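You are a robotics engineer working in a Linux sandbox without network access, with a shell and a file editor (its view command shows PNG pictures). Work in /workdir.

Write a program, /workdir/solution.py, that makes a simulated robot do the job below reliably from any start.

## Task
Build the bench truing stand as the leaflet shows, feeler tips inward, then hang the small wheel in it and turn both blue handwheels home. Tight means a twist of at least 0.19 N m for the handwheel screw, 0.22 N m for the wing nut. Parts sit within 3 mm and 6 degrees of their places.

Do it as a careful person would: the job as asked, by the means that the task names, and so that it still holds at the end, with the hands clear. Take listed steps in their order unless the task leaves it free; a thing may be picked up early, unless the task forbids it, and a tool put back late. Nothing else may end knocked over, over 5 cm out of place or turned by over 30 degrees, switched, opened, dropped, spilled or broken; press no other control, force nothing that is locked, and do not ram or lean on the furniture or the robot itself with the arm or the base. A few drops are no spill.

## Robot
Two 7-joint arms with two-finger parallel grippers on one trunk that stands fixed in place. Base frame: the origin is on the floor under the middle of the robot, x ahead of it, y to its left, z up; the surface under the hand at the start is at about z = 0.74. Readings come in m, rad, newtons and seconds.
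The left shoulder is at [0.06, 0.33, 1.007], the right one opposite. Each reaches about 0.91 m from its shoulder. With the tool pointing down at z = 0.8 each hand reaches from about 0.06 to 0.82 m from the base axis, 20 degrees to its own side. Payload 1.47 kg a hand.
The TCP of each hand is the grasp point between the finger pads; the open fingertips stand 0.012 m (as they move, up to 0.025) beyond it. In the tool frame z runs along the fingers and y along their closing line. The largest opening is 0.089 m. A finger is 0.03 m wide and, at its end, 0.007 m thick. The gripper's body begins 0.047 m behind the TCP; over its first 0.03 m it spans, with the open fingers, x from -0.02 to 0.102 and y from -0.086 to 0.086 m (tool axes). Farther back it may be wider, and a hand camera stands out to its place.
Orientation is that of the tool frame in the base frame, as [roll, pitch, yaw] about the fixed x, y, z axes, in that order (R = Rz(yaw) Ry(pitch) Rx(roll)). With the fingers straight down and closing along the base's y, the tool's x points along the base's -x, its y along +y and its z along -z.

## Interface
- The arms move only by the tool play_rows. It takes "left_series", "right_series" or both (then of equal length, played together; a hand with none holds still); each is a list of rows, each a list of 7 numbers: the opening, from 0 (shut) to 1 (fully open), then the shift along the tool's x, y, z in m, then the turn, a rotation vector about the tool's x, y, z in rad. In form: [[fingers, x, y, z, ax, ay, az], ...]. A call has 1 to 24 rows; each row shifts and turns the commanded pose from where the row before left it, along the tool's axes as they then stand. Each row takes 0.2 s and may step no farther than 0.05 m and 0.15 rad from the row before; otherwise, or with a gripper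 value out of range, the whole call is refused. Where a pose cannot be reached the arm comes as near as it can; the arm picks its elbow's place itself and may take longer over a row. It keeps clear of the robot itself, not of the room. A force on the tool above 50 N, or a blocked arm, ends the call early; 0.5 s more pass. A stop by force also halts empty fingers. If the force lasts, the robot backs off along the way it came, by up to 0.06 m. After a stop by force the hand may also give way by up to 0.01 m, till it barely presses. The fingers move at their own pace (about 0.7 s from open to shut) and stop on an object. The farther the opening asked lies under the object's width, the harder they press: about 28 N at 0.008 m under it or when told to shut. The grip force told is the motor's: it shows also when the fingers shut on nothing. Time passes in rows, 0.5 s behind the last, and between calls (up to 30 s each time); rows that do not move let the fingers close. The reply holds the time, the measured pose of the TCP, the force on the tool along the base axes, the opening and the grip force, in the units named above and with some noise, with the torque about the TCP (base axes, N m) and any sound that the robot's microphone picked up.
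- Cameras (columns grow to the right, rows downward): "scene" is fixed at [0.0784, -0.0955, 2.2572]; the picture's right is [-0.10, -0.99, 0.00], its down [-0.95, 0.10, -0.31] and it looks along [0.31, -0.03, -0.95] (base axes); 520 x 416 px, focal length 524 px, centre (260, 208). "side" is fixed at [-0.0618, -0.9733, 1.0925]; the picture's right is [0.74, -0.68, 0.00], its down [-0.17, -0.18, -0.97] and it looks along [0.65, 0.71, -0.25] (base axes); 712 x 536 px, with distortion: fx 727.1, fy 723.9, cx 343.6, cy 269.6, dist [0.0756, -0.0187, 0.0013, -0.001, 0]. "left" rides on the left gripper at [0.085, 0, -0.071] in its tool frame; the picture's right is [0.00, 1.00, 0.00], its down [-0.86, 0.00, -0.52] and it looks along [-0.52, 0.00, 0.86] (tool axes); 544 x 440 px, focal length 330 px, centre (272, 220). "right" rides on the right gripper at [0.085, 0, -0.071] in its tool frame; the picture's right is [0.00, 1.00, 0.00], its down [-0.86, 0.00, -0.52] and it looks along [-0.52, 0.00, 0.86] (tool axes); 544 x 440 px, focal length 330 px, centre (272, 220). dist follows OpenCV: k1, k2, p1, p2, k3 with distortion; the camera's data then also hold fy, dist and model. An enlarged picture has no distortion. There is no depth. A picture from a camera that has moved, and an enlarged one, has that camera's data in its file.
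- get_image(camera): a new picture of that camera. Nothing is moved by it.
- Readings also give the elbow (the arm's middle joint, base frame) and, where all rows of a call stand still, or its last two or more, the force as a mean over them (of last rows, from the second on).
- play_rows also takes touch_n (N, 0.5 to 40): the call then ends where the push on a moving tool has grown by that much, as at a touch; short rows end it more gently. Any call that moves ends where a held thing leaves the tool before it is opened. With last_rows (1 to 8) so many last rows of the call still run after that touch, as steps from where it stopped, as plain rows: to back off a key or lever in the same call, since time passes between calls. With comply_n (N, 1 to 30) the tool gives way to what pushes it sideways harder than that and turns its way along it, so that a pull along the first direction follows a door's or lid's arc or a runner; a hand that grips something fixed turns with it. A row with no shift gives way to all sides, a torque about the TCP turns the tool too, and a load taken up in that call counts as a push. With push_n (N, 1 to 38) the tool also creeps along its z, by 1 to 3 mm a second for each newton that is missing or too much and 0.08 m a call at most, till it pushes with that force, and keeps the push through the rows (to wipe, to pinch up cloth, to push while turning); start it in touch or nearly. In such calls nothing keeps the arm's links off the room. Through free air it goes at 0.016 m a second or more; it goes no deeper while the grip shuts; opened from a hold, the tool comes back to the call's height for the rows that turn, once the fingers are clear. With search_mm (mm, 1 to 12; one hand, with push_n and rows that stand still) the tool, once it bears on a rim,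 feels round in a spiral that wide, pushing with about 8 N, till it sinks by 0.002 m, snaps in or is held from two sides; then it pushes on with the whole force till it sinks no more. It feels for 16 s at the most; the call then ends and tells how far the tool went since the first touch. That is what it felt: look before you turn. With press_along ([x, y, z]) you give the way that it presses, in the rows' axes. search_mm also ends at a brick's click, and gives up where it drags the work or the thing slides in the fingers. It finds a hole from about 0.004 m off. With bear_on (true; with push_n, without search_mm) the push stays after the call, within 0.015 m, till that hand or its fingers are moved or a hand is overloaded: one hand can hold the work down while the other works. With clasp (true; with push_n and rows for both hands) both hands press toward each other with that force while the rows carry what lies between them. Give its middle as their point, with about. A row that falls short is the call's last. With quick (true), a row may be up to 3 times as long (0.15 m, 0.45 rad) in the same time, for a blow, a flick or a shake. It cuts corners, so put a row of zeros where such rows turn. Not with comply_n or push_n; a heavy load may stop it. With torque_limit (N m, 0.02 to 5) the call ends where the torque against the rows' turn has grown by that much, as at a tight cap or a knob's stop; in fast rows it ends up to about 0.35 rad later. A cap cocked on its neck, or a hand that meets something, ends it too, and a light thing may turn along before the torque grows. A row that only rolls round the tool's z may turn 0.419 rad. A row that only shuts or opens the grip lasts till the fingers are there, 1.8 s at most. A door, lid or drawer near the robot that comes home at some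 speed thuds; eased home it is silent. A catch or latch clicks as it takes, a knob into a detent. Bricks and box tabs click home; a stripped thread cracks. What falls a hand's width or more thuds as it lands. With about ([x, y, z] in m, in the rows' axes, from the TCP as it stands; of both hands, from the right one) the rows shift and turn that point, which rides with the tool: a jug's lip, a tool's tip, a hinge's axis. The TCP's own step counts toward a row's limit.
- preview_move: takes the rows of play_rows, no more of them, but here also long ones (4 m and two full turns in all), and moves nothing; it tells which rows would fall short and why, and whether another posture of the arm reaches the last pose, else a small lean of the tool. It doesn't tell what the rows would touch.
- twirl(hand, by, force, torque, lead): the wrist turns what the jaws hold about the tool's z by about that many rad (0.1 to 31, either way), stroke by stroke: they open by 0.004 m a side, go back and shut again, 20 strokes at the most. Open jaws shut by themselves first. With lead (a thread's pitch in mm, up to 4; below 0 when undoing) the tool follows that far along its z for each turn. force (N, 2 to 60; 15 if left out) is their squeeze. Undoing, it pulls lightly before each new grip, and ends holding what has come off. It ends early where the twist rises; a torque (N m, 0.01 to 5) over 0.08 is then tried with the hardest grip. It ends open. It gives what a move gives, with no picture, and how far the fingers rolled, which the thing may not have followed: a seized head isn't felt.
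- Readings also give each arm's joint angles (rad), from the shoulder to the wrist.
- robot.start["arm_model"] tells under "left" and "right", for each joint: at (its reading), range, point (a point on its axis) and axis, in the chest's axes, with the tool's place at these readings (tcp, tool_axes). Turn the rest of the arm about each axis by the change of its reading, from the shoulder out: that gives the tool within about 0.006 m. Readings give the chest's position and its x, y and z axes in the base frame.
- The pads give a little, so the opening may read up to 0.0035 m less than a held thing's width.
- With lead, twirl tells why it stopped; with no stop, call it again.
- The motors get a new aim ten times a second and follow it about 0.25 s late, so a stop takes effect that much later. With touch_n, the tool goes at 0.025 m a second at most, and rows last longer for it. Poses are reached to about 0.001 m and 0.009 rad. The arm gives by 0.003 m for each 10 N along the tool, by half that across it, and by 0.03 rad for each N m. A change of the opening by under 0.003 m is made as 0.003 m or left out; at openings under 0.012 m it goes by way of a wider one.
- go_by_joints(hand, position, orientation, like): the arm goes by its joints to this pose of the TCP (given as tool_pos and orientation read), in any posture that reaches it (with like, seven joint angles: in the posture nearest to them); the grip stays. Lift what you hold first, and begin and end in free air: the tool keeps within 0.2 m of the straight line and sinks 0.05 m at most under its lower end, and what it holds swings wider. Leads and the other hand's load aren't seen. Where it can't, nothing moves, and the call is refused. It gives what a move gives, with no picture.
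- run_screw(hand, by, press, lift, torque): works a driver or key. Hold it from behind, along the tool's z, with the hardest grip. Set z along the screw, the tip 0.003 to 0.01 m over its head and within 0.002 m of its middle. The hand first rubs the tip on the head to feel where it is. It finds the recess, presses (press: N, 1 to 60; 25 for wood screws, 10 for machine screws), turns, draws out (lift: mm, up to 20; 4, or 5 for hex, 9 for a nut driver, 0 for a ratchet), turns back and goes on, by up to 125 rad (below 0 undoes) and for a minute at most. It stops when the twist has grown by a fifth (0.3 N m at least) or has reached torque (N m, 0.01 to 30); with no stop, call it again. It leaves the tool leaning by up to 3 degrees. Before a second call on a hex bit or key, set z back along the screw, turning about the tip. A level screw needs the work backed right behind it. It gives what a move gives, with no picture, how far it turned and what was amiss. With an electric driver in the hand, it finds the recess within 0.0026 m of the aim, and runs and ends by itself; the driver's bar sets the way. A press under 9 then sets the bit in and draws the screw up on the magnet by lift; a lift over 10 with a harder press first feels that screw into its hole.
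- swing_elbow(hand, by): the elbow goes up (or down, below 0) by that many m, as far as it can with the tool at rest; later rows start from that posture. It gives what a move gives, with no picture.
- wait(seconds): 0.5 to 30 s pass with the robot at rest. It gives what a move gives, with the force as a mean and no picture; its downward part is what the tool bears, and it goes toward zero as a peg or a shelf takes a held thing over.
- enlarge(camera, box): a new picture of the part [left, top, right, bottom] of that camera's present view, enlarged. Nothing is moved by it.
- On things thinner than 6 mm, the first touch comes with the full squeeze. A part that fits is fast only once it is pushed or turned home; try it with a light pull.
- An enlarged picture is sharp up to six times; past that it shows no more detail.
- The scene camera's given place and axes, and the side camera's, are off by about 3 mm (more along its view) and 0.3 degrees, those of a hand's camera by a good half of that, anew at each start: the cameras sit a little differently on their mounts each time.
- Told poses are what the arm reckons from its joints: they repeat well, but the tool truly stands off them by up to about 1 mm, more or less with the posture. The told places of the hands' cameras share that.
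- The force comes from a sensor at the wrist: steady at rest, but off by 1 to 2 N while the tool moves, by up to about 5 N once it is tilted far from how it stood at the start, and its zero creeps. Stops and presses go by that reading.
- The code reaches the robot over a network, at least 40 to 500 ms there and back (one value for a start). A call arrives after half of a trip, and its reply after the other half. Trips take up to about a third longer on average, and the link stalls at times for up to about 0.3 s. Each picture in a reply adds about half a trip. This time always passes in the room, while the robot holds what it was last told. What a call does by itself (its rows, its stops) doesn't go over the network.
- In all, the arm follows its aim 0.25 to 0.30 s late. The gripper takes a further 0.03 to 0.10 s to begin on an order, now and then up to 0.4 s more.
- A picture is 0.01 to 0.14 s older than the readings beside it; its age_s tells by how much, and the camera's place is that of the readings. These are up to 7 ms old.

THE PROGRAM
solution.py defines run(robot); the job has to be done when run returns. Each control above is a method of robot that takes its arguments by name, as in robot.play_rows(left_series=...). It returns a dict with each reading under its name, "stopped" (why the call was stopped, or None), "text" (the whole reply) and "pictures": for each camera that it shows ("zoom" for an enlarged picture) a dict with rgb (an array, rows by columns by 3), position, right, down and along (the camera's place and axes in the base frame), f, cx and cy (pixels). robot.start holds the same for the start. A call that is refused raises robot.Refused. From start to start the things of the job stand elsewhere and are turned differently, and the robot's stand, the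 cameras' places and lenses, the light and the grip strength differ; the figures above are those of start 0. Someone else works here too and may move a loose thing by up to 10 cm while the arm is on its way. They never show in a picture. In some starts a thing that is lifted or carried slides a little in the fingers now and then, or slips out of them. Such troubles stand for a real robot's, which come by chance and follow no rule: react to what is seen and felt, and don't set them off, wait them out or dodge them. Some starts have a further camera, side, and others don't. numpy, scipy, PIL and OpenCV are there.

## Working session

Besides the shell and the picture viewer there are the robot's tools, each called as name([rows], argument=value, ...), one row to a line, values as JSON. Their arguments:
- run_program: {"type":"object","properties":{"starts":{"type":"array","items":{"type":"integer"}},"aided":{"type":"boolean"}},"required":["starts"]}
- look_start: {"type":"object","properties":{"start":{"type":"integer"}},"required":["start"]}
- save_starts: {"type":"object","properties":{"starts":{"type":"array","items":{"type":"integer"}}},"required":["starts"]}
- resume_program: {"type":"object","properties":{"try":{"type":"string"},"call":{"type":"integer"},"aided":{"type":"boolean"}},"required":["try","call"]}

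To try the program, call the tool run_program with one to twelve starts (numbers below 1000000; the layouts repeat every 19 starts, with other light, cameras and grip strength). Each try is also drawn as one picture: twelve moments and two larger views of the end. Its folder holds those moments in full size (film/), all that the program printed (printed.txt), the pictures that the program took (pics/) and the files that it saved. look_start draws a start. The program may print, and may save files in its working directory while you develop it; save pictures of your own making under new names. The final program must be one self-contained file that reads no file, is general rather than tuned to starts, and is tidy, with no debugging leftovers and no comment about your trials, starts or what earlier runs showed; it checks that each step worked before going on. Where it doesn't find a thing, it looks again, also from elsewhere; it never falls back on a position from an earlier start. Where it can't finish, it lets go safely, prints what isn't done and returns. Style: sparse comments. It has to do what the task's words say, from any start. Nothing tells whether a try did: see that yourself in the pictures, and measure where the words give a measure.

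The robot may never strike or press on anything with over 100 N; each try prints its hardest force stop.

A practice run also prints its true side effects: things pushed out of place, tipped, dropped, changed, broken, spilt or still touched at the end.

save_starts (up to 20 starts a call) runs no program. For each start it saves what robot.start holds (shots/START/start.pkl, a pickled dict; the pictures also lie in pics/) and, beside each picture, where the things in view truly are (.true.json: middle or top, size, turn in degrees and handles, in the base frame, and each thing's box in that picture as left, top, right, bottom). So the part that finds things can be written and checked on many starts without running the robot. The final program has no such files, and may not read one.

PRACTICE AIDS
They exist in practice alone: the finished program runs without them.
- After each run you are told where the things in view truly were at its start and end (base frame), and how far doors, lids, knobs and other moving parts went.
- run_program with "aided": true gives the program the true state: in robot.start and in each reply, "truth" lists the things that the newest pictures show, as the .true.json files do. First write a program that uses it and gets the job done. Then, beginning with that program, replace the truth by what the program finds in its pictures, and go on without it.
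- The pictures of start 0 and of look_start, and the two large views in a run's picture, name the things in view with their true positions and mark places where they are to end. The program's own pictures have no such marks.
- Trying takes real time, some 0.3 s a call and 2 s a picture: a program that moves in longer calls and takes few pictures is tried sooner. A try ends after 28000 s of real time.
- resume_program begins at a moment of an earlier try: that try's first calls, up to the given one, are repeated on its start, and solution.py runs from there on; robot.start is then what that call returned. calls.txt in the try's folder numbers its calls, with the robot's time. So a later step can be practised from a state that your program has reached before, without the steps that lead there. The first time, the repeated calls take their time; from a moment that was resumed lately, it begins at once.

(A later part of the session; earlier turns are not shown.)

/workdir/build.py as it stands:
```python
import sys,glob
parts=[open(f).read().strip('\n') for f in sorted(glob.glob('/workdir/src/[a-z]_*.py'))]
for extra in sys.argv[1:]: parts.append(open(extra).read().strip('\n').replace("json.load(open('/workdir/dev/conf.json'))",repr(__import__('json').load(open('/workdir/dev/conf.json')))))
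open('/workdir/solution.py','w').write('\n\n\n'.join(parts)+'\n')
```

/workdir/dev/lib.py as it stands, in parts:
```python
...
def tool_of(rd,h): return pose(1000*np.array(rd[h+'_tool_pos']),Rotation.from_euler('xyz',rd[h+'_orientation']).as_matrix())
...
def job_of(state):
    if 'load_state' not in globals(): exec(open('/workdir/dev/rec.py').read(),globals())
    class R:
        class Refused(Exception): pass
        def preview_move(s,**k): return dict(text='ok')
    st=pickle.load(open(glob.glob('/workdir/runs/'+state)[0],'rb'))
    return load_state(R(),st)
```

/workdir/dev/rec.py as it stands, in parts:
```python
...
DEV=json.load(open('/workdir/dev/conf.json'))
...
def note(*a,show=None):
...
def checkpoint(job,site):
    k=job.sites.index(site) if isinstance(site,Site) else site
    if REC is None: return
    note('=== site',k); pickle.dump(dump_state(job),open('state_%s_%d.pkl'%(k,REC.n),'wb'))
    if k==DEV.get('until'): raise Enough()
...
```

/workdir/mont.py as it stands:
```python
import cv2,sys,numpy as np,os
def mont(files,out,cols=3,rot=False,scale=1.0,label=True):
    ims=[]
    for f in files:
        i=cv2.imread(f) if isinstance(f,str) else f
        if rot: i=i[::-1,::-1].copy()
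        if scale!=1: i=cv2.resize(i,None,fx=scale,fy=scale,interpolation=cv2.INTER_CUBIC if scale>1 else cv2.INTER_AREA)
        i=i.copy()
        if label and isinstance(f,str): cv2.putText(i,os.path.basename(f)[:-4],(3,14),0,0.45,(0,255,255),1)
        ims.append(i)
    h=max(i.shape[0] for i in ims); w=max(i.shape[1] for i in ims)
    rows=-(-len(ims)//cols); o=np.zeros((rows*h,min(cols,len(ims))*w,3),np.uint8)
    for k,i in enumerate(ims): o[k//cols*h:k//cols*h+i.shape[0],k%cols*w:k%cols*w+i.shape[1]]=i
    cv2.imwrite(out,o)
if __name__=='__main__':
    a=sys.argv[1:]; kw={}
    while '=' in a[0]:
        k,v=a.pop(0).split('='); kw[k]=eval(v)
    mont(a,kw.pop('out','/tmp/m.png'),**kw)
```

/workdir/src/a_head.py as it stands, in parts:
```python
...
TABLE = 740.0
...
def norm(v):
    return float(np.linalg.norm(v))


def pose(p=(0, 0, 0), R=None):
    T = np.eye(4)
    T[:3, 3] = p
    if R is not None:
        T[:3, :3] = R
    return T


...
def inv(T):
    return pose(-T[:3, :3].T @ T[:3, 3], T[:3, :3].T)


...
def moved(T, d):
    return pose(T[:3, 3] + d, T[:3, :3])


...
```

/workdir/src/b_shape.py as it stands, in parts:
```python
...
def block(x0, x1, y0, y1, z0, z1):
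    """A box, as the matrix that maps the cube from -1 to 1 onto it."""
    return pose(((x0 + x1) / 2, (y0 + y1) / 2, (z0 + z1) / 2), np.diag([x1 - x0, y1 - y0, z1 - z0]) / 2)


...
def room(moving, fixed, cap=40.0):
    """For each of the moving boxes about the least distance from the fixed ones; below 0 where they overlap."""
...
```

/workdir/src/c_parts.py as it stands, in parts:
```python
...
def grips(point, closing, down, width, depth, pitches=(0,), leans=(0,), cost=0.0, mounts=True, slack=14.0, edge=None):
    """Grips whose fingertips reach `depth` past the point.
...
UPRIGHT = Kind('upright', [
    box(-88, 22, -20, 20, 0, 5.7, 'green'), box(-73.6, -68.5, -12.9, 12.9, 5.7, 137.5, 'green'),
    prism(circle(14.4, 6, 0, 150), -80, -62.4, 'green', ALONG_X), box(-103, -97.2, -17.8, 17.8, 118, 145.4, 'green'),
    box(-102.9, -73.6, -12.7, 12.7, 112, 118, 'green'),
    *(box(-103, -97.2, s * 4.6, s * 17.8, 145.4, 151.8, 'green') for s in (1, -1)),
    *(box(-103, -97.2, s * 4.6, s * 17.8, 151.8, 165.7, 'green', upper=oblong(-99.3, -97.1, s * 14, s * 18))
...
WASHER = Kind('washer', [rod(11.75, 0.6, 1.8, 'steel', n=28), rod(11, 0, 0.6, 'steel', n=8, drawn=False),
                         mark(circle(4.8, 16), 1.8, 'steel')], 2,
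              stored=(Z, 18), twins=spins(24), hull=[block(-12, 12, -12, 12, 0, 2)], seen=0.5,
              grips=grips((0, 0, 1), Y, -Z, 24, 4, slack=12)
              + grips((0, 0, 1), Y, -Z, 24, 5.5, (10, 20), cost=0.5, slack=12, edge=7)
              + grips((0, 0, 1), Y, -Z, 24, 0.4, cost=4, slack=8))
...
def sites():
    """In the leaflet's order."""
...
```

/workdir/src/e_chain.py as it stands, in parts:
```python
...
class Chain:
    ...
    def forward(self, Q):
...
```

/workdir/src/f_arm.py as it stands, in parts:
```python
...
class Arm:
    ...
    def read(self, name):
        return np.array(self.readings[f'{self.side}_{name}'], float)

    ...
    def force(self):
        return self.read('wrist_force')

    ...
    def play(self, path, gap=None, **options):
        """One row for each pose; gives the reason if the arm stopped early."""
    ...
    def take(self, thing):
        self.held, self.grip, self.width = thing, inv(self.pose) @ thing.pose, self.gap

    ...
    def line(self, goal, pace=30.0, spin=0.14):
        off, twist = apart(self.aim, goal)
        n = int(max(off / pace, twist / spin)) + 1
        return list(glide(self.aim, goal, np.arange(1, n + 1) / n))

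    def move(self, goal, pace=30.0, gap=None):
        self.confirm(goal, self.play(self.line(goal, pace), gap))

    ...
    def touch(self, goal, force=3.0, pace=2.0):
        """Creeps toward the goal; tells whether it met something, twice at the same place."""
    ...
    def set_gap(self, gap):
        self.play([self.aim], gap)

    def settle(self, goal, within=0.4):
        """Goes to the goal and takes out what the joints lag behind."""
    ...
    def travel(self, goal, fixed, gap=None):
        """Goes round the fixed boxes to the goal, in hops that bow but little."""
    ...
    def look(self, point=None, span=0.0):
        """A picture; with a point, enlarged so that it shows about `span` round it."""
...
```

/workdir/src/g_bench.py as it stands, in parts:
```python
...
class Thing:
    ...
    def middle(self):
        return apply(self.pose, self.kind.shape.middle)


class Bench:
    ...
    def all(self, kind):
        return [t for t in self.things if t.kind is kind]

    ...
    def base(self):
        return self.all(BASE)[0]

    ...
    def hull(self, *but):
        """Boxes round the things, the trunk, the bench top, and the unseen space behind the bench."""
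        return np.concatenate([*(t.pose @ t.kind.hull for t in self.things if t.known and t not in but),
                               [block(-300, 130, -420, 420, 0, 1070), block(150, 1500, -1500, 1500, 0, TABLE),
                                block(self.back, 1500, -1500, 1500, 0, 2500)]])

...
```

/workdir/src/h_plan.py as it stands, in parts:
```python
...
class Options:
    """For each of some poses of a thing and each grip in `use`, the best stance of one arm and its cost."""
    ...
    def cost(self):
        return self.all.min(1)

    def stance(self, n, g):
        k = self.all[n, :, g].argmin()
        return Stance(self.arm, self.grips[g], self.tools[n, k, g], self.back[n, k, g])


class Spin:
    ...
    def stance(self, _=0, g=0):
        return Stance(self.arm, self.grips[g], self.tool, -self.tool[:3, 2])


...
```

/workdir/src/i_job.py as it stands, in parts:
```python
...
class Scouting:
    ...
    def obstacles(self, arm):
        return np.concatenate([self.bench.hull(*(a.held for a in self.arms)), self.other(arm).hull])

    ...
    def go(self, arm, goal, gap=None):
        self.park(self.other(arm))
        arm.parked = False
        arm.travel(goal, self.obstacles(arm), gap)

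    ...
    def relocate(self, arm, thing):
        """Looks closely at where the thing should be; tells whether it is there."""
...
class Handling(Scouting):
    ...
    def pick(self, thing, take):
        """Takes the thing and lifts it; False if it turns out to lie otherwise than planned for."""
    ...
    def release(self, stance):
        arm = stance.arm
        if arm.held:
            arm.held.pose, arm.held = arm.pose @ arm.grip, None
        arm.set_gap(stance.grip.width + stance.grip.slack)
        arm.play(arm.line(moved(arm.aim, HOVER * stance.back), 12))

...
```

```bash
cd /workdir; python3 - <<'E'
import pickle,glob
for r in ('028_start34','031_start39','031_start45'):
    S=pickle.load(open('runs/%s/shots.pkl'%r,'rb'))
    print(r,[(s['n'],round(1000*s['rd'][s['cam']+'_finger_gap'],1),s['rd'][s['cam']+'_grip_force']) for s in S if s['rd'][s['cam']+'_grip_force']>3])
E
grep -h "left the tool\|thud" runs/031*/log.txt | cut -c1-120; ./lg 031:41 0 130 130 | cut -c1-300
```

```text
028_start34 [(47, 40.6, 26.5), (77, 40.6, 26.5), (103, 28.2, 28.0), (131, 24.0, 26.2), (157, 24.0, 26.2), (187, 23.0, 24.1), (214, 23.0, 24.7), (243, 39.7, 25.4), (276, 3.8, 26.0), (354, 34.6, 24.8), (381, 39.7, 27.2), (403, 3.8, 25.8), (471, 39.7, 25.5), (497, 3.8, 25.8), (565, 9.9, 28.2), (570, 9.9, 28.3), (593, 9.9, 27.6), (598, 9.9, 27.8), (624, 25.6, 27.8), (647, 54.1, 25.1), (712, 53.8, 25.0)]
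031_start39 [(29, 40.8, 27.2), (47, 40.8, 27.0), (76, 20.1, 27.7), (103, 23.1, 24.3), (127, 23.1, 27.6), (149, 23.1, 23.0), (176, 39.6, 24.2), (197, 4.1, 25.8), (269, 39.6, 25.0), (291, 4.1, 26.1), (367, 39.6, 24.1), (386, 4.1, 26.2), (453, 10.0, 28.1), (457, 10.0, 28.1), (480, 10.0, 28.1), (484, 10.0, 28.0), (505, 10.0, 27.5), (509, 10.0, 28.1), (532, 25.7, 28.4), (559, 53.6, 24.4), (615, 54.1, 25.5)]
031_start45 [(25, 40.8, 26.4), (39, 40.8, 27.4), (66, 40.8, 26.7), (94, 28.1, 27.7), (123, 24.0, 25.9), (142, 23.2, 23.3), (165, 23.2, 21.9), (190, 39.6, 25.4), (213, 39.2, 21.8), (233, 4.0, 26.1), (307, 34.4, 25.7), (353, 40.0, 25.8), (372, 38.8, 26.9), (394, 4.0, 25.8), (469, 40.0, 25.4), (493, 4.0, 26.0), (555, 10.0, 28.2), (560, 10.0, 27.9), (580, 10.0, 28.1), (585, 10.0, 27.8), (614, 26.0, 28.4), (627, 26.0, 28.0), (656, 53.6, 24.4), (693, 53.6, 26.2), (695, 53.6, 25.9), (705, 53.6, 25.9), (710, 53.6, 25.2), (735, 53.6, 25.3), (737, 53.6, 25.1), (747, 53.6, 25.1), (752, 53.6, 25.0)]
[85 158s]   reply go_by_joints stopped (right hand): the held thing left the tool  
[96 178s]   reply go_by_joints  {'heard': 'thud'} 
[63 175s]   reply play_rows  {'heard': 'thud'} 
[69 133s]   reply play_rows stopped in row 4 (right hand): the held thing left the tool  
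[132 231s]   reply go_by_joints stopped (left hand): the held thing left the tool  
[230 378s]   reply go_by_joints stopped (right hand): the held thing left the tool  
[328 617s]   reply play_rows stopped in row 4 (right hand): the held thing left the tool  

14 pegs (0.9 0.9 0.9 0 0 0); stock () 789.13 (('bas' 426 -21 763) ('lea' 664 24 873) ('tra' 547 -400 754) ('gau' 330 -431 751) ('upr' 487 277 823) ('upr' 466 -; === site 0; plan upright left 5 True; 
18 relocate upright 0.72 (0.8 0.4 0) 0.21 ERR (0.5 -1.2 -0.2); 
24 gripped upright 40.90 (-0.5 0.2 -0.2) (-1.9 -0.6 -0.3); 
28 held 0.12 0.20 (0.4 0.1 0) (-0.1 0.1 -0.4); stand 0.48 (-0.2 -0.6 0.3) -0.03; aim (-0.5 -0.5 0.5) ERR (7.7 -6.1 13.9) B (-0.5 -1.6 1.3); 
34 in 21.35 (0.9 -0.4 21.4) (0 -0.2 0.9); 
35 felt 24.45 (6 -0.6 24.4) (-1.5 -3.6 6.6); 
38 held 0.11 0.11 (0.4 0.1 0) (-0.1 0 -0.4); stand 0.50 (-0.1 0.2 0.4) 0.01; aim (-0.4 0.3 0.1) ERR (7.7 -7.5 13.1) B (-0.5 -1.4 1.4); 
44 in 22.01 (1 -0.6 22) (-0.1 -0.2 0.5); 
45 felt 25.11 (6.1 0.1 25.1) (-1.4 -3.2 4.6); 
48 held 0.17 0.19 (0.9 0.5 0) (-0.5 0.1 -1.9); stand 0.49 (-0.1 0.1 0.3) -0.02; aim (-0.9 0.6 0.2) ERR (8.3 -7.4 12.9) B (-0.7 -1.3 1.3); 
54 in 22.42 (1.3 -0.9 22.4) (0 -0.3 1); 
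55 felt 23.52 (-0.9 -1.5 23.5) (-1.1 -3.1 6.3); 
56 TROUBLE the upright does not go in; === site trouble; 
58 held 0.13 0.15 (-0.7 -0.2 -0) (0.4 0.1 0.2); 
61 set down True (40 40 40 40) (4.2 -2.4 18.4) (0.1 0.8 0.8) ERR (-8.4 0.6 19.2); 
63 reply play_rows  {'heard': 'thud'}; 
64 relocate upright 0.02 (-0.6 -0.7 0) 1.67 ERR (-109.4 -36.6 64.2); searched 0.02 (-0.6 -0.7 0) ERR (-109.4 -36.6 64.2); 
67 seek upright (361 52 843) (); 
69 seek upright (361 52 843) (); 
71 seek upright (361 52 843) (); 
73 seek upright (361 52 843) (); 
93 review upright 0.00 (); 
107 review upright 0.00 (); TROUBLE the upright is nowhere to be seen; === site trouble; 
110 seek upright (361 52 843) (); 
112 seek upright (361 52 843) (); 
114 seek upright (361 52 843) (); 
116 seek upright (361 52 843) (); 
```

```bash
cd /workdir; ./lg 031:43 14 86 130 | cut -c1-300; ./lg 031:45 14 66 130 | cut -c1-300; ls runs/031_start43/ov_00[2-6]*; ./mm 3 0.8 031_start41/ov_0028* 031_start41/ov_0061* 031_start41/ov_0067* 031_start41/ov_0069* 031_start43/ov_0053* 031_start43/ov_0152*
```

```text
14 pegs (0.9 0.9 0.8 0 0 0); stock () 787.08 (('bas' 419 1 763) ('lea' 656 -9 873) ('tra' 530 -395 754) ('gau' 338 -418 751) ('upr' 659 244 823) ('upr' 547 -30; === site 0; plan upright left 3 True; 
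19 relocate upright 0.68 (1.3 -0.7 0) 0.32 ERR (1.9 0.4 -0.1); 
25 gripped upright 40.90 (0.4 -0.1 -0.4) (-0.9 -0.6 0); 
29 held 0.37 0.52 (-0.1 -2.6 4) (-0.3 -0.1 -0.4); stand 0.69 (0.7 1.2 0.4) -0.01; aim (-0.2 -1.4 4.2) ERR (-0.3 2 1.1) B (0.5 1.1 1.4); 
35 in 19.10 (0.2 -1 19.1) (0 -0.6 -2.1); 
36 row 2 (left hand): sank; felt 0.60 (-0.6 -1.7 0.6) (1.1 0.2 -2.1); 
39 stand 0.83 (-0.2 -0.4 0.6) 0.01; mounted 0.35 0.34 (-1 0.4 -1.8) 0.84 ERR (-1.3 1.6 -1.2); === site 1; plan upright right 4 True; 
44 relocate upright 0.56 (1.1 -0.9 0) 0.10 ERR (1.7 -0.4 -0.2); 
53 gripped upright 40.90 (0.2 0.9 0.3) (-1.5 0.9 0.6); 
57 held 0.25 0.30 (1.8 0.2 -0) (-0 -0.1 0.2); stand 0.60 (0.5 -0.7 -0) -0.00; aim (-1.2 -0.6 -1.1) ERR (3.8 2.2 18.7) B (0.9 0 1); 
63 in 24.20 (0.1 0.4 24.2) (-0.2 0.9 -2.2); 
64 felt 29.50 (-1.2 -0.5 29.5) (-0.8 -0.4 -0.1); 
67 held 0.07 0.14 (0.4 0.3 0) (-0.3 0.2 0.5); stand 0.51 (-0.2 0.1 0.1) -0.01; aim (-0.6 0.3 0.1) ERR (3.7 6.4 14.4) B (0.7 0.2 1.1); 
73 in 24.25 (0.2 1.7 24.2) (-0.5 0.8 -1.8); 
74 felt 30.95 (0.6 -2.4 30.9) (-0.5 3.1 -0.2); 
77 held 0.21 0.23 (1.5 0 0) (-0.5 0.1 1.2); stand 0.57 (-0.2 0.1 -0.1) -0.04; aim (-1.6 -0.1 -0.6) ERR (4.8 7.3 14.6) B (0.6 0.3 0.9); 
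83 in 24.91 (0.4 0.8 24.9) (-0.4 1.2 -2); 
84 felt 30.91 (-0.2 -0.3 30.9) (-1.2 2 1.6); 
85 TROUBLE the upright does not go in; === site trouble; 

14 pegs (0.9 0.9 0.8 0 0 0); stock () 786.12 (('bas' 441 -54 763) ('lea' 656 -50 873) ('tra' 522 -462 754) ('gau' 324 -518 751) ('upr' 539 242 823) ('upr' 548 ; === site 0; plan upright left 3 True; 
18 relocate upright 0.70 (0.5 0.4 0) 0.14 ERR (-0.1 1.1 -0.2); 
21 gripped upright 40.80 (0.1 0.1 0.3) (1.2 0.3 -0.1); 
25 held 0.52 0.52 (-0.1 -0.5 0) (-0.1 0 -0); stand 0.51 (1 -0.9 0) -0.09; aim (0.9 -0.9 0) ERR (0.6 -0.1 -0.3) B (-0.3 -0.3 1); 
31 in 4.66 (-0.2 0.2 4.7) (0.1 1.2 -2.4); 
36 wiggled 4.56 (-0.1 0.2 4.6) (0.2 0.6 -2.2); 
39 held 0.36 0.51 (-1.2 0 3.7) (-0.1 0.4 -0.1); stand 0.55 (0.4 0.2 0.3) 0.13; aim (0.9 0.2 4.2) ERR (0.5 -0.2 0.2) B (0.4 -0.2 1.3); 
45 in 0.44 (-0.2 -0 0.4) (0.1 0.6 -2.2); 
48 stand 0.81 (0 -0.4 0.8) -0.18; mounted 0.32 0.17 (-0.3 0 -0.7) 0.18 ERR (-0 0.1 -0); === site 1; plan upright right 4 True; 
53 relocate upright 0.56 (0.4 0 0.1) 0.25 ERR (-0.5 -0.2 -0.2); 
62 gripped upright 40.80 (0.2 0.6 -0.6) (-1.1 0 0.4); 
66 held 0.47 0.47 (0.3 0.5 0.1) (0.1 0.1 0); stand 0.66 (-0.6 1.7 -0.1) 0.06; aim (-0.9 2.2 -0.8) ERR (-0.1 0.8 -0.3) B (-0.7 1.1 0.9); 
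runs/031_start43/ov_0029_aim.png
runs/031_start43/ov_0039_mounted.png
runs/031_start43/ov_0044_relocate.png
runs/031_start43/ov_0057_aim.png
runs/031_start43/ov_0067_aim.png
['ov_0028_aim.png', 'ov_0061_setdown.png', 'ov_0067_seek.png', 'ov_0069_seek.png', 'ov_0152_setdown.png']
```

View /tmp/m.png

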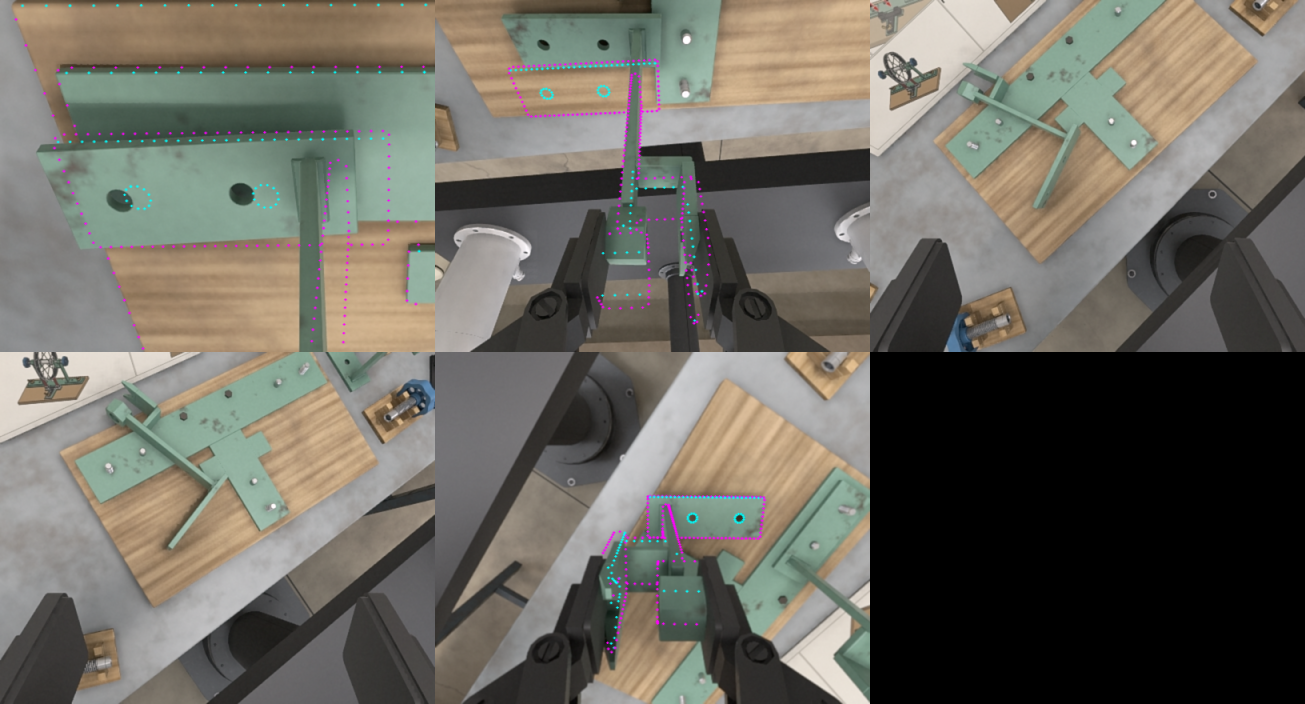

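```bash
cd /workdir; python3 - <<'E'
import glob,re,numpy as np
for f in sorted(glob.glob('runs/02[5-8]_*/log.txt')+glob.glob('runs/031*/log.txt')):
    cur=None; o=[]; n=0
    for l in open(f):
        m=re.match(r'\[\d+ \d+s\] gripped ([a-z ]+) ',l)
        if m: cur=m[1][:3]; n+=1; first=True
        m=re.match(r'\[(\d+) \d+s\] held ([\d.]+) ([\d.]+) \[(.*?)\] \[(.*?)\]',l)
        if m:
            d=np.array(m[4].split(),float); r=np.array(m[5].split(),float)
            if np.linalg.norm(d)>2 or np.linalg.norm(r)>3 or float(m[3])<.33: o.append('%s@%s%s(%.0fmm %.0fd %.2f)'%(cur,m[1],'' if first else "'",np.linalg.norm(d),np.linalg.norm(r),float(m[3])))
            first=False
        if 'TROUBLE' in l and 'left the fingers' in l: o.append(cur+':DROP')
    print(f[5:-8],n,' '.join(o[:9]))
E
```

```text
025_start14 28 
025_start15 8 upr:DROP
025_start16 10 win:DROP win:DROP
025_start17 7 
025_start18 5 
025_start19 8 
025_start25 14 
025_start31 19 
026_start15 1 
027_start14 6 
028_start34 19 win@403(1mm 0d 0.31)
028_start35 12 win@274(0mm 0d 0.21) win:DROP
028_start36 13 upr@83'(0mm 1d 0.29) upr@97'(4mm 0d 0.42) win:DROP win@266(1mm 0d 0.21) win@501(1mm 0d 0.17)
028_start37 16 win:DROP win:DROP win@306(1mm 0d 0.13) win:DROP win:DROP win@467(0mm 0d 0.24)
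028_start38 22 win@254(1mm 0d 0.32) win@347(1mm 0d 0.27) win@451(1mm 0d 0.26)
028_start44 10 win@241(0mm 0d 0.26) win@339(1mm 0d 0.29)
031_start39 18 win@197(0mm 0d 0.21) win@291(1mm 0d 0.22) win@386(0mm 0d 0.27)
031_start40 3 gau:DROP
031_start41 1 upr@28(0mm 0d 0.20) upr@38'(0mm 0d 0.11) upr@48'(1mm 2d 0.19) upr@58'(1mm 0d 0.15)
031_start42 43 gau:DROP gau@97(0mm 4d 0.78) was:DROP was:DROP was:DROP
031_start43 56 upr@29(5mm 1d 0.52) upr@57(2mm 0d 0.30) upr@67'(1mm 1d 0.14) upr@77'(2mm 1d 0.23) upr@88'(1mm 0d 0.18) upr@91'(1mm 1d 0.16) upr@94'(1mm 1d 0.11) upr@150'(10mm 2d 0.45) was:DROP
031_start45 22 upr@39'(4mm 0d 0.51) win@233(0mm 0d 0.25) win:DROP win@394(1mm 0d 0.25) win@493(1mm 0d 0.30) han@693(1mm 29d 0.41) han@705'(1mm 30d 0.49) han@710'(2mm 23d 0.60) han@735(1mm 29d 0.43)
```

```bash
cd /workdir; sed -n 22,28p runs/031_start41/calls.txt; cat > dev/x8.py <<'E'
import pickle
S={s['n']:s for s in pickle.load(open('/workdir/runs/031_start41/shots.pkl','rb'))}
arm=job.arms[0]; job.arms[1].parked=True; th=min(job.bench.all(UPRIGHT),key=lambda t:norm(t.middle-arm.pose[:3,3]))
arm.aim=arm.pose; arm.opening=30.6; th.pose=moved(th.pose,(0.8,0.4,30)); arm.take(th)
rd=S[28]['rd']; goal=pose(1000*np.array(rd['left_tool_pos'])+arm.bias,Rotation.from_euler('xyz',rd['left_orientation']).as_matrix())
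def see(tag):
    v=arm.look(); note(tag,arm.pose[:3,3],arm.gap,show=(v,[(UPRIGHT.shape,v.tool@arm.grip)]))
see('a')
hop=arm.hop
def rows(T,q):
    arm.play(list(arm.chain.forward(np.linspace(arm.joints,q,int(np.abs(q-arm.joints).max()/0.06)+2))[0][1:])); see('r')
def hops(T,q):
    hop(T,q); see('h')
arm.hop=rows if DEV['mode']=='rows' else hops
arm.travel(goal,job.obstacles(arm))
E
echo '{"script":"x8.py","state":"031_start41/state_0_14.pkl","call":25,"mode":"rows"}' > dev/conf.json; python3 build.py dev/rec.py
```

```text
22 67.3 s play_rows
23 68.4 s play_rows
24 69.7 s play_rows
25 71.4 s play_rows
26 75.1 s go_by_joints
27 76.4 s go_by_joints
28 76.9 s enlarge
```

resume_program(try="031_start41", call=25)

```text
start 41: the program ran to its end; ended at 92 s after 9 calls; force stops 0; side effects: none; picture: runs/032_start41/film.png
truly, at the start (base frame, m): stand base middle [0.426, -0.02, 0.762], turned -93.0 degrees; stand upright middle [0.466, -0.268, 0.823], turned -2.0 degrees; stand upright middle [0.488, 0.278, 0.823], turned -28.0 degrees; stud washer middle [0.632, -0.374, 0.759], turned -92.0 degrees; stud washer middle [0.577, -0.372, 0.759], turned -92.0 degrees; stud washer middle [0.522, -0.37, 0.759], turned -92.0 degrees; gauge bar middle [0.33, -0.43, 0.751], turned -39.0 degrees; rim feeler middle [0.456, -0.423, 0.785], turned -2.0 degrees; rim feeler middle [0.459, -0.367, 0.785], turned -2.0 degrees; small spoked wheel middle [0.522, 0.43, 0.858], turned -164.0 degrees; wing nut middle [0.699, -0.39, 0.748], turned -81.0 degrees; wing nut middle [0.569, -0.45, 0.758], turned 11.0 degrees; wing nut middle [0.439, -0.516, 0.748], turned 77.0 degrees; handwheel screw middle [0.356, -0.282, 0.773], turned -172.0 degrees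; handwheel screw middle [0.321, 0.276, 0.773], turned -17.0 degrees; wing nut board middle [0.546, -0.399, 0.754], turned -92.0 degrees
truly, at the end (base frame, m): stand base middle [0.426, -0.02, 0.762], turned -93.0 degrees; stand upright middle [0.466, -0.268, 0.823], turned -2.0 degrees; stand upright middle [0.584, 0.018, 0.762], turned 114.0 degrees; stud washer middle [0.632, -0.374, 0.759], turned -92.0 degrees; stud washer middle [0.577, -0.372, 0.759], turned -92.0 degrees; stud washer middle [0.522, -0.37, 0.759], turned -92.0 degrees; gauge bar middle [0.33, -0.43, 0.751], turned -39.0 degrees; rim feeler middle [0.456, -0.423, 0.785], turned -2.0 degrees; rim feeler middle [0.459, -0.367, 0.785], turned -2.0 degrees; small spoked wheel middle [0.522, 0.43, 0.858], turned -164.0 degrees; wing nut middle [0.699, -0.39, 0.748], turned -81.0 degrees; wing nut middle [0.569, -0.45, 0.758], turned 11.0 degrees; wing nut middle [0.439, -0.516, 0.748], turned 77.0 degrees; handwheel screw middle [0.356, -0.282, 0.773], turned -172.0 degrees; handwheel screw middle [0.321, 0.276, 0.773], turned -17.0 degrees; wheel chock middle [0.522, 0.43, 0.761], turned -74.0 degrees
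FAILED <run_path>.Slipped: the upright has left the fingers
```

```bash
cd /workdir; ./lg 032:41; ./mm 3 0.75 032_start41/ov_*
```

```text
25 resumed 71.40 71.40; 
26 a (450 296.2 921) 40.90; 
28 r (444.7 290.6 954) 40.90; 
30 row 12 (left hand): the held thing left the tool; Traceback (most recent call last):; <run_path>.Slipped: the upright has left the fingers; 
32 r (488.2 321.4 1055.9) 30.70; 
34 r (330.6 499.6 1109.6) 30.70; 
['ov_0026_a.png', 'ov_0028_r.png', 'ov_0032_r.png', 'ov_0034_r.png']
```

View /tmp/m.png

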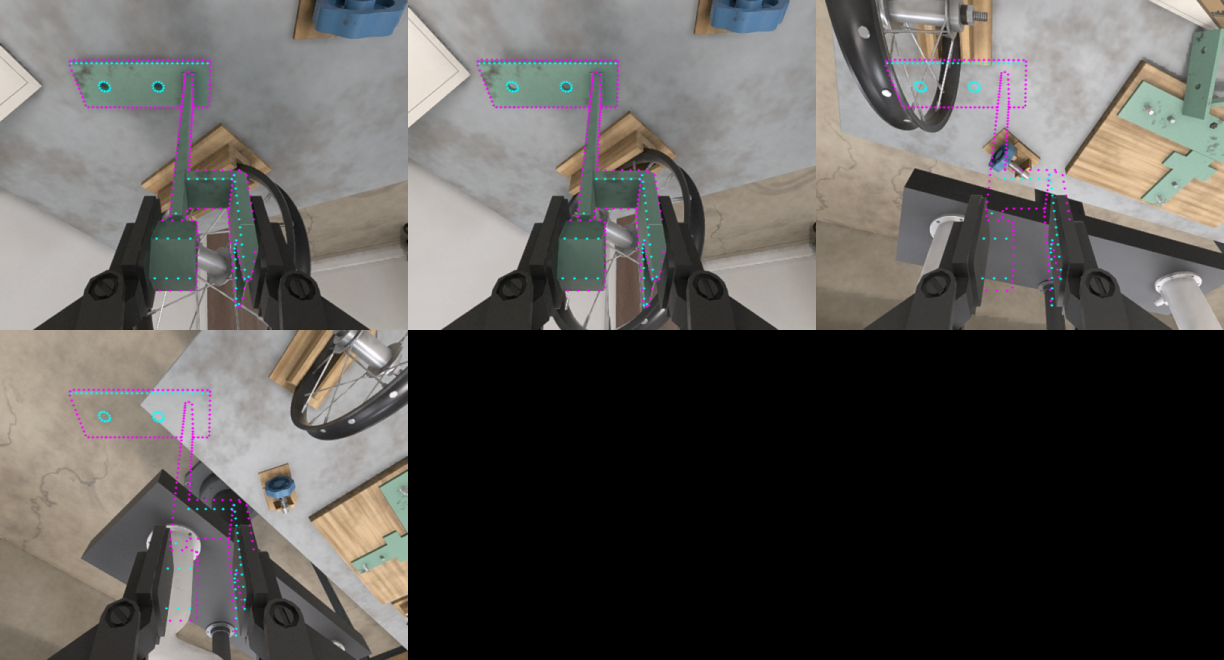

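```bash
cd /workdir/dev; cat > t_r2.py <<'E'
from lib import *
C=pickle.load(open('/workdir/runs/032_start41/calls.pkl','rb'))
job=job_of('031_start41/state_0_14*'); B=job.bench; arm=job.arms[0]
th=min(B.all(UPRIGHT),key=lambda t:-t.middle[1]); T0=tool_of(C[0]['rd'],'left'); grip=inv(moved(T0,arm.bias))@moved(th.pose,(0.8,0.4,30))
for c in C:
    T=moved(tool_of(c['rd'],'left'),arm.bias); U=T@grip
    print(c['n'],c['name'],len(c['k'].get('left_series',[])),c['rd']['t'],T[:3,3],c['rd']['left_wrist_force'],c['rd']['left_finger_gap'],c['rd']['left_grip_force'],U[:3,3],room(U@UPRIGHT.hull,B.hull(th)).min())
print(B.base.pose@job.sites[0].seat)
E
python3 t_r2.py
```

```text
Traceback (most recent call last):
  File "/workdir/dev/t_r2.py", line 4, in <module>
    th=min(B.all(UPRIGHT),key=lambda t:-t.middle[1]); T0=tool_of(C[0]['rd'],'left'); grip=inv(moved(T0,arm.bias))@moved(th.pose,(0.8,0.4,30))
                                                         ~~~~~~~^^^^^^^^^^^^^^^^^^^
  File "/workdir/dev/lib.py", line 6, in tool_of
    def tool_of(rd,h): return pose(1000*np.array(rd[h+'_tool_pos']),Rotation.from_euler('xyz',rd[h+'_orientation']).as_matrix())
                                                 ~~^^^^^^^^^^^^^^^
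KeyError: 'left_tool_pos'
```

```bash
cd /workdir/dev; sed -i "s/^job=job_of/C=[c for c in C if 'left_tool_pos' in c['rd']]\njob=job_of/" t_r2.py; sed -i "s/T0=tool_of(C\[0\]\['rd'\],'left')/T0=tool_of(load_shots('032_start41')[0]['rd'],'left')/" t_r2.py; python3 t_r2.py
```

```text
27 play_rows 2 73.5 [444.7  290.61 954.  ] [-0.8, -0.7, -5.1] 0.0409 27.1 [521.63 252.63 804.72] 40.0
29 play_rows 24 80.1 [494.6  135.21 960.  ] [0.2, 0.0, -4.7] 0.0409 27.1 [560.55 185.55 809.14] 21.640764
30 play_rows 12 83.7 [490.3   41.81 949.1 ] [0.2, 0.5, 0.5] 0.0307 0.1 [493.54 125.19 798.5 ] 12.441224
[[  0.05  -1.    -0.   493.1 ]
 [  1.     0.05  -0.   125.85]
 [  0.    -0.     1.   766.03]
 [  0.     0.     0.     1.  ]]
```

```bash
cd /workdir; for r in runs/031_*; do echo $r $(stat -c %y $r/solution.py $r/state_0_* $r/log.txt $r/film.png | cut -c12-19) $(ls $r/pics | wc -l); done; nproc; free -g | head -2
```

```text
runs/031_start39 06:44:43 06:46:19 07:44:54 00:00:00 136
runs/031_start40 06:44:44 06:46:26 06:55:23 00:00:00 56
runs/031_start41 06:44:45 06:46:31 07:04:06 00:00:00 194
runs/031_start42 06:45:08 06:46:42 07:15:46 00:00:00 146
runs/031_start43 06:44:45 06:46:27 07:20:07 00:00:00 172
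runs/031_start45 06:45:10 06:46:44 08:08:19 00:00:00 174
2
               total        used        free      shared  buff/cache   available
Mem:               3           0           3           0           0           3
```

```bash
cd /workdir; ./lg 031:45 318 356 130 | cut -c1-250; ./lg 031:45 640 780 130 | cut -c1-280; ./lg 031:42 60 97 130 | cut -c1-250; ./lg 031:39 545 567 130
```

```text
326 floor (1.3 0.4 -2.2) (-0.9 -0.8 -0.6); 
327 gripped wing nut 39.20 (1.5 0.8 -0.6) (-1.6 -0.7 2.1); 
328 row 4 (right hand): the held thing left the tool; TROUBLE the wing nut has left the fingers; === site trouble; 
335 seek wing nut (376 17 796) [(((379 8 766)), ((0 0.8 -0.5)))]; plan wing nut right 72 False; 
342 relocate wing nut 0.50 (-0.5 0.3 0) 0.10 ERR (2.5 -1.7 2); 
349 floor (-0.7 -0.2 -2.2) (-0.9 -0.7 -0.2); 
350 gripped wing nut 40.00 (-0.4 0.1 -0.8) (-0.6 -0.7 1.9); 
353 held 0.40 0.39 (0.2 0.2 -0) (0 -0.1 -0.1); 
356 set down True (-0.3 -0.3 -0.3 -0.3) (-0.1 -0 2) (-0.5 -0.8 0) ERR (1.2 -1.7 1.1); 

643 relocate handwheel 0.74 (0 0.6 0.2) 6.98 ERR (2.9 1.8 -2.1); 
652 gripped handwheel 53.60 (-0.1 0.2 0.1) (-1 -1.1 -0.6); 
656 held 0.65 0.67 (-0.1 0 -0.2) (-0 0 0); stand 0.59 (-0.9 1 -0.1) 0.08; aim (-0.9 1.3 0.2) ERR (-1 0.1 -1.5) B (-1 0.9 0.9); 
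662 in 25.89 (-0.3 25.9 0.9) (-1 -0.5 -3.4); 
663 felt -1.41 (0.7 -1.4 -5.9) (-2.6 2.7 -1.8); 
665 spin left 1.13 3.84; 
671 stand 0.59 (0.7 0.9 -0.8) 0.22; mounted 0.23 1.87 (1.8 -1.8 0.1) 3.41 ERR (1.7 -4.1 2); TROUBLE the handwheel is not at its place; === site trouble; 
675 seek handwheel (501 42 916) [(((399 -32 778)), ((0.9 -0 -0.3)))]; plan handwheel right 16 True; 
679 relocate handwheel 0.74 (0.6 2 0.1) 11.53 ERR (9.4 -3 -2.2); plan handwheel right 15 True; 
681 relocate handwheel 0.76 (-0.1 -0.6 0.6) 0.04 ERR (9.4 -3.7 -1.6); 
687 gripped handwheel 54.00 (-0.2 -0.2 -0.1) (-1.2 -1.7 -0.6); 
693 held 0.16 0.41 (-0.8 0.6 0.8) (-1.4 -28.8 0.9); stand 0.44 (-0.9 -1.9 -0.3) 0.00; aim (-1.7 -9.1 1.9) ERR (8.7 -2 -17.2) B (-1 -0.3 0.7); 
695 held 0.40 0.44 (-0.4 -0 0.1) (-0.1 0 0.3); stand 0.45 (0.3 1.1 -0.3) 0.03; aim (0.2 1.4 0.2) ERR (8.2 -10.1 -19.1) B (-0.6 0.8 0.7); 
701 in 29.82 (-1.1 29.8 -1.5) (-1.3 -0.2 -0.3); 
702 felt 28.71 (1.6 28.7 -5.1) (-1.6 3.7 -3.4); 
705 held 0.30 0.49 (0.8 -0.7 -0.3) (-0.4 -30.4 -1.3); stand 0.42 (-0.2 -0.3 -0.2) -0.02; aim (2.4 -8.3 -3.4) ERR (8.7 -6 -19.3) B (-0.9 0.5 0.8); TROUBLE the handwheel cannot be lined up with its place; === site trouble; 
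710 held 0.31 0.60 (1.2 0.4 1.5) (-0.6 -22.6 -0.5); 
717 set down True (-1.1 5 9.8 9.7) (-0.6 -0.5 2.8) (-1 -0.3 -1.8) ERR (4.5 -3.3 -9.9); 
720 relocate handwheel 0.48 (-2.2 -1.8 0.1) 1.67 ERR (5 -0.9 -6.2); searched 0.75 (-2.3 -0.9 0.6) ERR (4.5 -1.5 -5.2); plan handwheel right 15 True; 
724 relocate handwheel 0.75 (0.1 0.4 0.5) 0.46 ERR (4.5 -1.2 -4.7); 
729 gripped handwheel 54.50 (-0.1 -0.2 -0.2) (-1.4 -1.7 -0.5); 
735 held 0.13 0.43 (-1.1 0.2 0.9) (-2.2 -28.7 0.3); stand 0.43 (0.5 -1.2 -0.5) -0.24; aim (0.1 -8.1 1.6) ERR (8.5 -1 -16.9) B (-1 -0.4 0.5); 
737 held 0.38 0.43 (-0.5 -0.1 -0) (0.1 -0.1 -0.3); stand 0.46 (-0.3 1 -0.2) 0.22; aim (-0.3 1.5 0.4) ERR (6.7 -10.9 -20.5) B (-0.8 0.3 0.8); 
743 in 29.96 (0 30 -0.3) (-1.8 -0.1 -0.2); 
744 felt 28.76 (0.1 28.8 -3.7) (-0.5 2.2 -2.3); 
747 held 0.28 0.49 (0.5 -0.1 1) (-2.1 -28.9 -0.6); stand 0.40 (0.2 0.1 -0.2) -0.02; aim (1.9 -8.2 -2.3) ERR (9.5 -7.1 -21.2) B (-0.7 0.5 0.8); TROUBLE the handwheel cannot be lined up with its place; === site trouble; 
752 held 0.46 0.45 (0.8 -0.2 0) (0.1 -0 -0.2); 
759 set down False (9.8 9.8 9.8 9.9) (2 0.8 -1.9) (-0.9 -0.3 -0.1) ERR (3.3 2.1 -15.5); 
762 relocate handwheel 0.09 (-2.6 0.4 0.1) 2.76 ERR (-13.4 52.5 -7.2); searched 0.44 (9.4 -23.4 -20.7) ERR (-0.9 2.2 0.5); TROUBLE no hand can bring the handwheel to its place; === site trouble; 
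766 seek handwheel (399 -32 778) (); 
769 Traceback (most recent call last):; ValueError: Non-positive determinant (left-handed or null coordinate frame) in rotation matrix 0: [(0 0 0); (0 0 0); (1 0 0)].; 

60 stand 0.81 (0 -0.2 -0.7) 0.16; mounted 0.34 0.23 (-0.1 0.1 -0.3) 0.55 ERR (-0.1 0.6 -1.1); === site 2; plan gauge bar right 1 True; 
65 relocate gauge bar 0.74 (-0.6 0.1 0) 0.07 ERR (-13.3 10.6 -0.4); 
68 gripped gauge bar 28.10 (-0 0 0.3) (-1.1 -0.2 1.4); 
69 row 4 (right hand): the held thing left the tool; TROUBLE the gauge bar has left the fingers; === site trouble; 
76 seek gauge bar (334 -400 781) [(((332 -400 751)), ((0 -0 1)))]; plan gauge bar right 1 True; 
82 relocate gauge bar 0.77 (1.1 0.8 0) 0.03 ERR (-13.6 11.1 -0.3); 
91 gripped gauge bar 28.10 (0.7 -0.6 0.2) (-0.3 0.4 -0.2); 
97 held 0.57 0.78 (-0.3 0.1 0.3) (-0 3.5 -0.3); stand 0.51 (0.8 -0.1 -0.5) -0.07; aim (-0.7 -0.2 0.5) ERR (-0.4 0.8 -3.1) B (0.2 0.8 0.5); 

546 relocate handwheel 0.62 (-0.5 0.2 0.2) 2.56 ERR (9.1 4.3 -2.1); 
555 gripped handwheel 53.60 (0.8 -0.4 -0.6) (1 -0.4 0.4); 
559 held 0.31 0.68 (0 0.1 -1) (0 -0.1 0); stand 0.57 (0.6 1.2 -0.6) 0.02; aim (0.6 0.6 -0.9) ERR (0.7 0.7 -0.8) B (1 1.2 0.3); 
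565 in 25.42 (0.8 25.4 -0.3) (0.7 -0.5 -0.7); 
566 row 2 (left hand): the force on the tool passed its limit at 50 N (the readings are from after the stop); felt -0.72 (-1.4 -0.7 -4.3) (0.4 -0.7 -2.3); 
```

```bash
cd /workdir; ./mm 3 0.8 031_start39/ov_0559* 031_start39/ov_0571* 031_start39/ov_0631* 031_start45/ov_0656* 031_start45/ov_0671* 031_start45/ov_0681* 031_start45/ov_0693* 031_start45/ov_0695* 031_start45/ov_0705*
```

```text
['ov_0559_aim.png', 'ov_0571_mounted.png', 'ov_0631_mounted.png', 'ov_0656_aim.png', 'ov_0671_mounted.png', 'ov_0681_relocate.png', 'ov_0693_aim.png', 'ov_0695_aim.png', 'ov_0705_aim.png']
```

View /tmp/m.png

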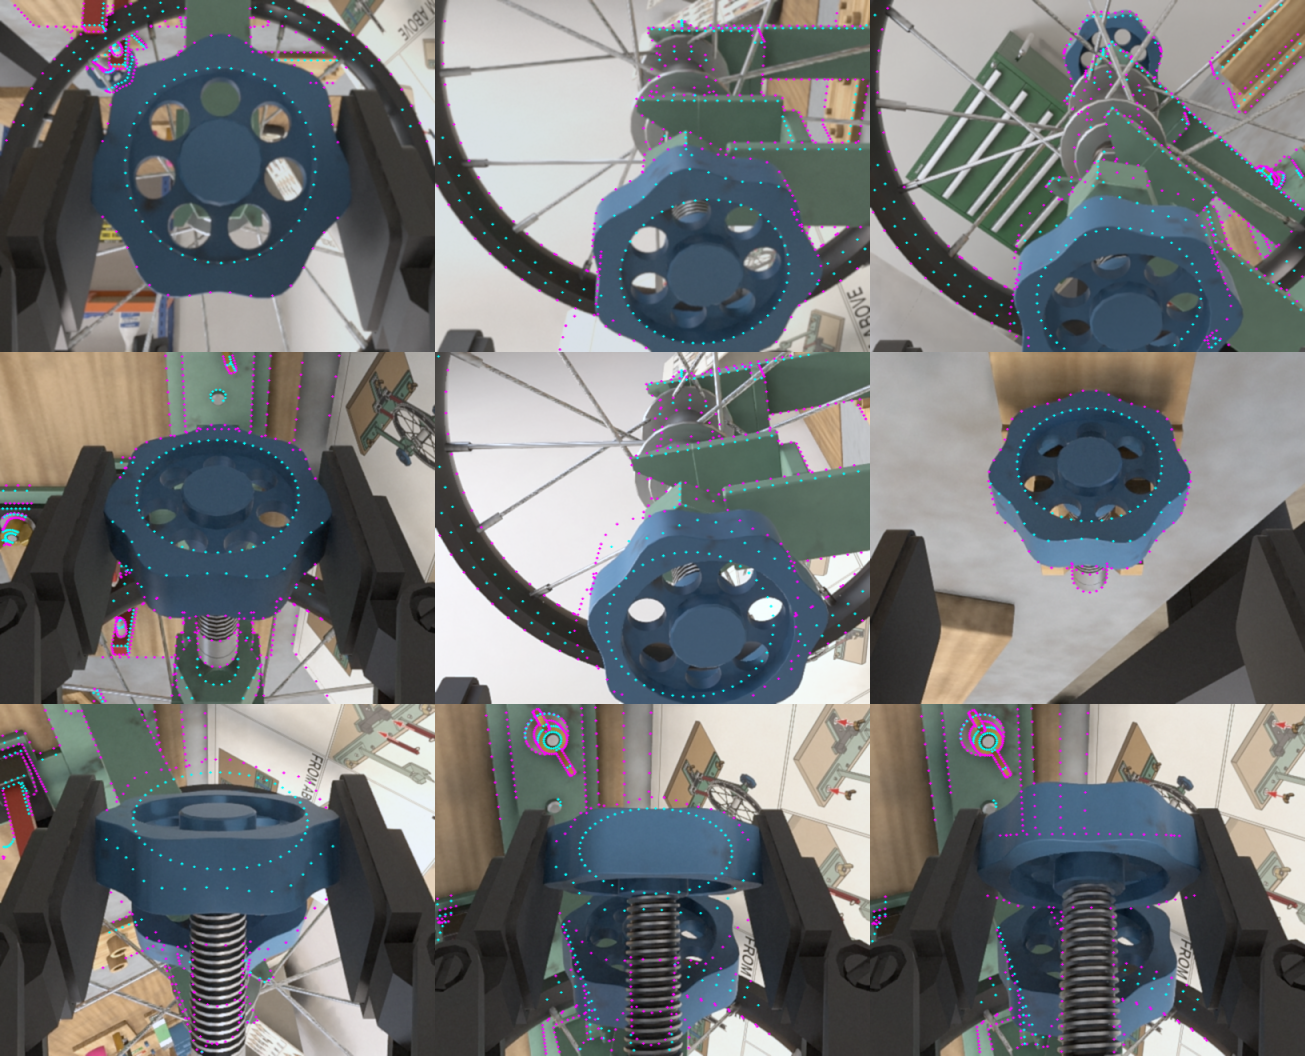

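```bash
cd /workdir; cat > dev/x9.py <<'E'
B=job.bench; arm=job.arms[1]; th=min(B.all(WASHER),key=lambda t:t.middle[0])
if DEV['mode']=='prep':
    o=Options(arm,WASHER,[th.pose],B.hull(th),30*Z); take=o.stance(0,int(o.cost[0].argmin())); assert job.pick(th,take)
    spot=min((np.array([x,y,TABLE]) for x in range(330,560,20) for y in range(-540,-150,20)),key=lambda p:-room(pose(p+6*Z)@block(-30,30,-30,30,0,5),B.hull(th)[:-3],80))
    T=moved(arm.aim,spot+8*Z-(arm.aim@arm.grip)[:3,3]); job.go(arm,moved(T,30*Z)); arm.move(T); job.release(take); th.pose=pose(spot,th.pose[:3,:3]); job.relocate(arm,th); checkpoint(job,'w')
g=WASHER.grips[6]
for under,deeper in DEV['trials']:
    o=Options(arm,WASHER,[th.pose],B.hull(th),30*Z); take=o.stance(0,6); before=th.pose
    job.go(arm,take.hover,32); job.relocate(arm,th); tool=moved(take.tool,(th.pose-before)[:3,3])
    arm.move(moved(tool,6*Z),15); arm.settle(arm.aim); arm.touch(moved(tool,-5*Z),2,0.8); fl=(arm.pose-tool)[:3,3]
    if deeper: arm.play([moved(arm.pose,-deeper*Z)])
    f0=arm.force; arm.set_gap(24-under); a=(arm.gap,arm.read('grip_force'),(arm.pose-tool)[2,3],arm.force[2])
    arm.play(arm.line(moved(arm.aim,15*Z),5)); v=arm.look(th.middle+15*Z,35)
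    note('TRIAL',under,deeper,'floor',fl,f0[2],'closed',np.array(a),'lifted',arm.gap,arm.read('grip_force'),show=(v,[]))
    arm.play(arm.line(moved(arm.aim,-13*Z),5)); arm.set_gap(32); arm.move(take.hover); job.relocate(arm,th)
E
echo '{"script":"x9.py","state":"031_start43/state_0_14.pkl","mode":"prep","trials":[[1,0],[2,0],[3,0],[5,0],[1.5,1],[3,1],[1.5,-0.5],[10,2]]}' > dev/conf.json; python3 build.py dev/rec.py
```

```text
(no output)
```

resume_program(try="031_start43", call=14)

```text
start 43: the program ran to its end; ended at 166 s after 136 calls; force stops 0; side effects: none; picture: runs/033_start43/film.png
truly, at the start (base frame, m): stand base middle [0.419, 0.001, 0.762], turned -85.0 degrees; stand upright middle [0.546, -0.3, 0.823], turned 2.0 degrees; stand upright middle [0.658, 0.243, 0.823], turned 1.0 degrees; stud washer middle [0.615, -0.367, 0.759], turned -90.0 degrees; stud washer middle [0.56, -0.367, 0.759], turned -90.0 degrees; stud washer middle [0.505, -0.367, 0.759], turned -90.0 degrees; gauge bar middle [0.337, -0.418, 0.751], turned 73.0 degrees; rim feeler middle [0.441, -0.423, 0.785], turned 0.0 degrees; rim feeler middle [0.441, -0.367, 0.785], turned 0.0 degrees; small spoked wheel middle [0.537, 0.407, 0.858], turned -157.0 degrees; wing nut middle [0.432, -0.493, 0.748], turned 69.0 degrees; wing nut middle [0.425, -0.27, 0.748], turned 79.0 degrees; wing nut middle [0.687, -0.314, 0.748], turned -165.0 degrees; handwheel screw middle [0.331, -0.269, 0.773], turned 167.0 degrees; handwheel screw middle [0.361, 0.269, 0.773], turned 5.0 degrees; screw cradle middle [0.328, -0.275, 0.758], turned -110.0 degrees
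truly, at the end (base frame, m): stand base middle [0.419, 0.001, 0.762], turned -85.0 degrees; stand upright middle [0.546, -0.3, 0.823], turned 2.0 degrees; stand upright middle [0.658, 0.243, 0.823], turned 1.0 degrees; stud washer middle [0.615, -0.367, 0.759], turned -90.0 degrees; stud washer middle [0.56, -0.367, 0.759], turned -90.0 degrees; stud washer middle [0.552, -0.542, 0.741], turned -87.0 degrees; gauge bar middle [0.337, -0.418, 0.751], turned 73.0 degrees; rim feeler middle [0.442, -0.422, 0.785], turned 0.0 degrees; rim feeler middle [0.442, -0.366, 0.785], turned 0.0 degrees; small spoked wheel middle [0.537, 0.407, 0.858], turned -157.0 degrees; wing nut middle [0.432, -0.493, 0.748], turned 69.0 degrees; wing nut middle [0.425, -0.27, 0.748], turned 79.0 degrees; wing nut middle [0.687, -0.314, 0.748], turned -165.0 degrees; handwheel screw middle [0.331, -0.269, 0.773], turned 167.0 degrees; handwheel screw middle [0.361, 0.269, 0.773], turned 5.0 degrees; wing nut board middle [0.531, -0.394, 0.754], turned -90.0 degrees
```

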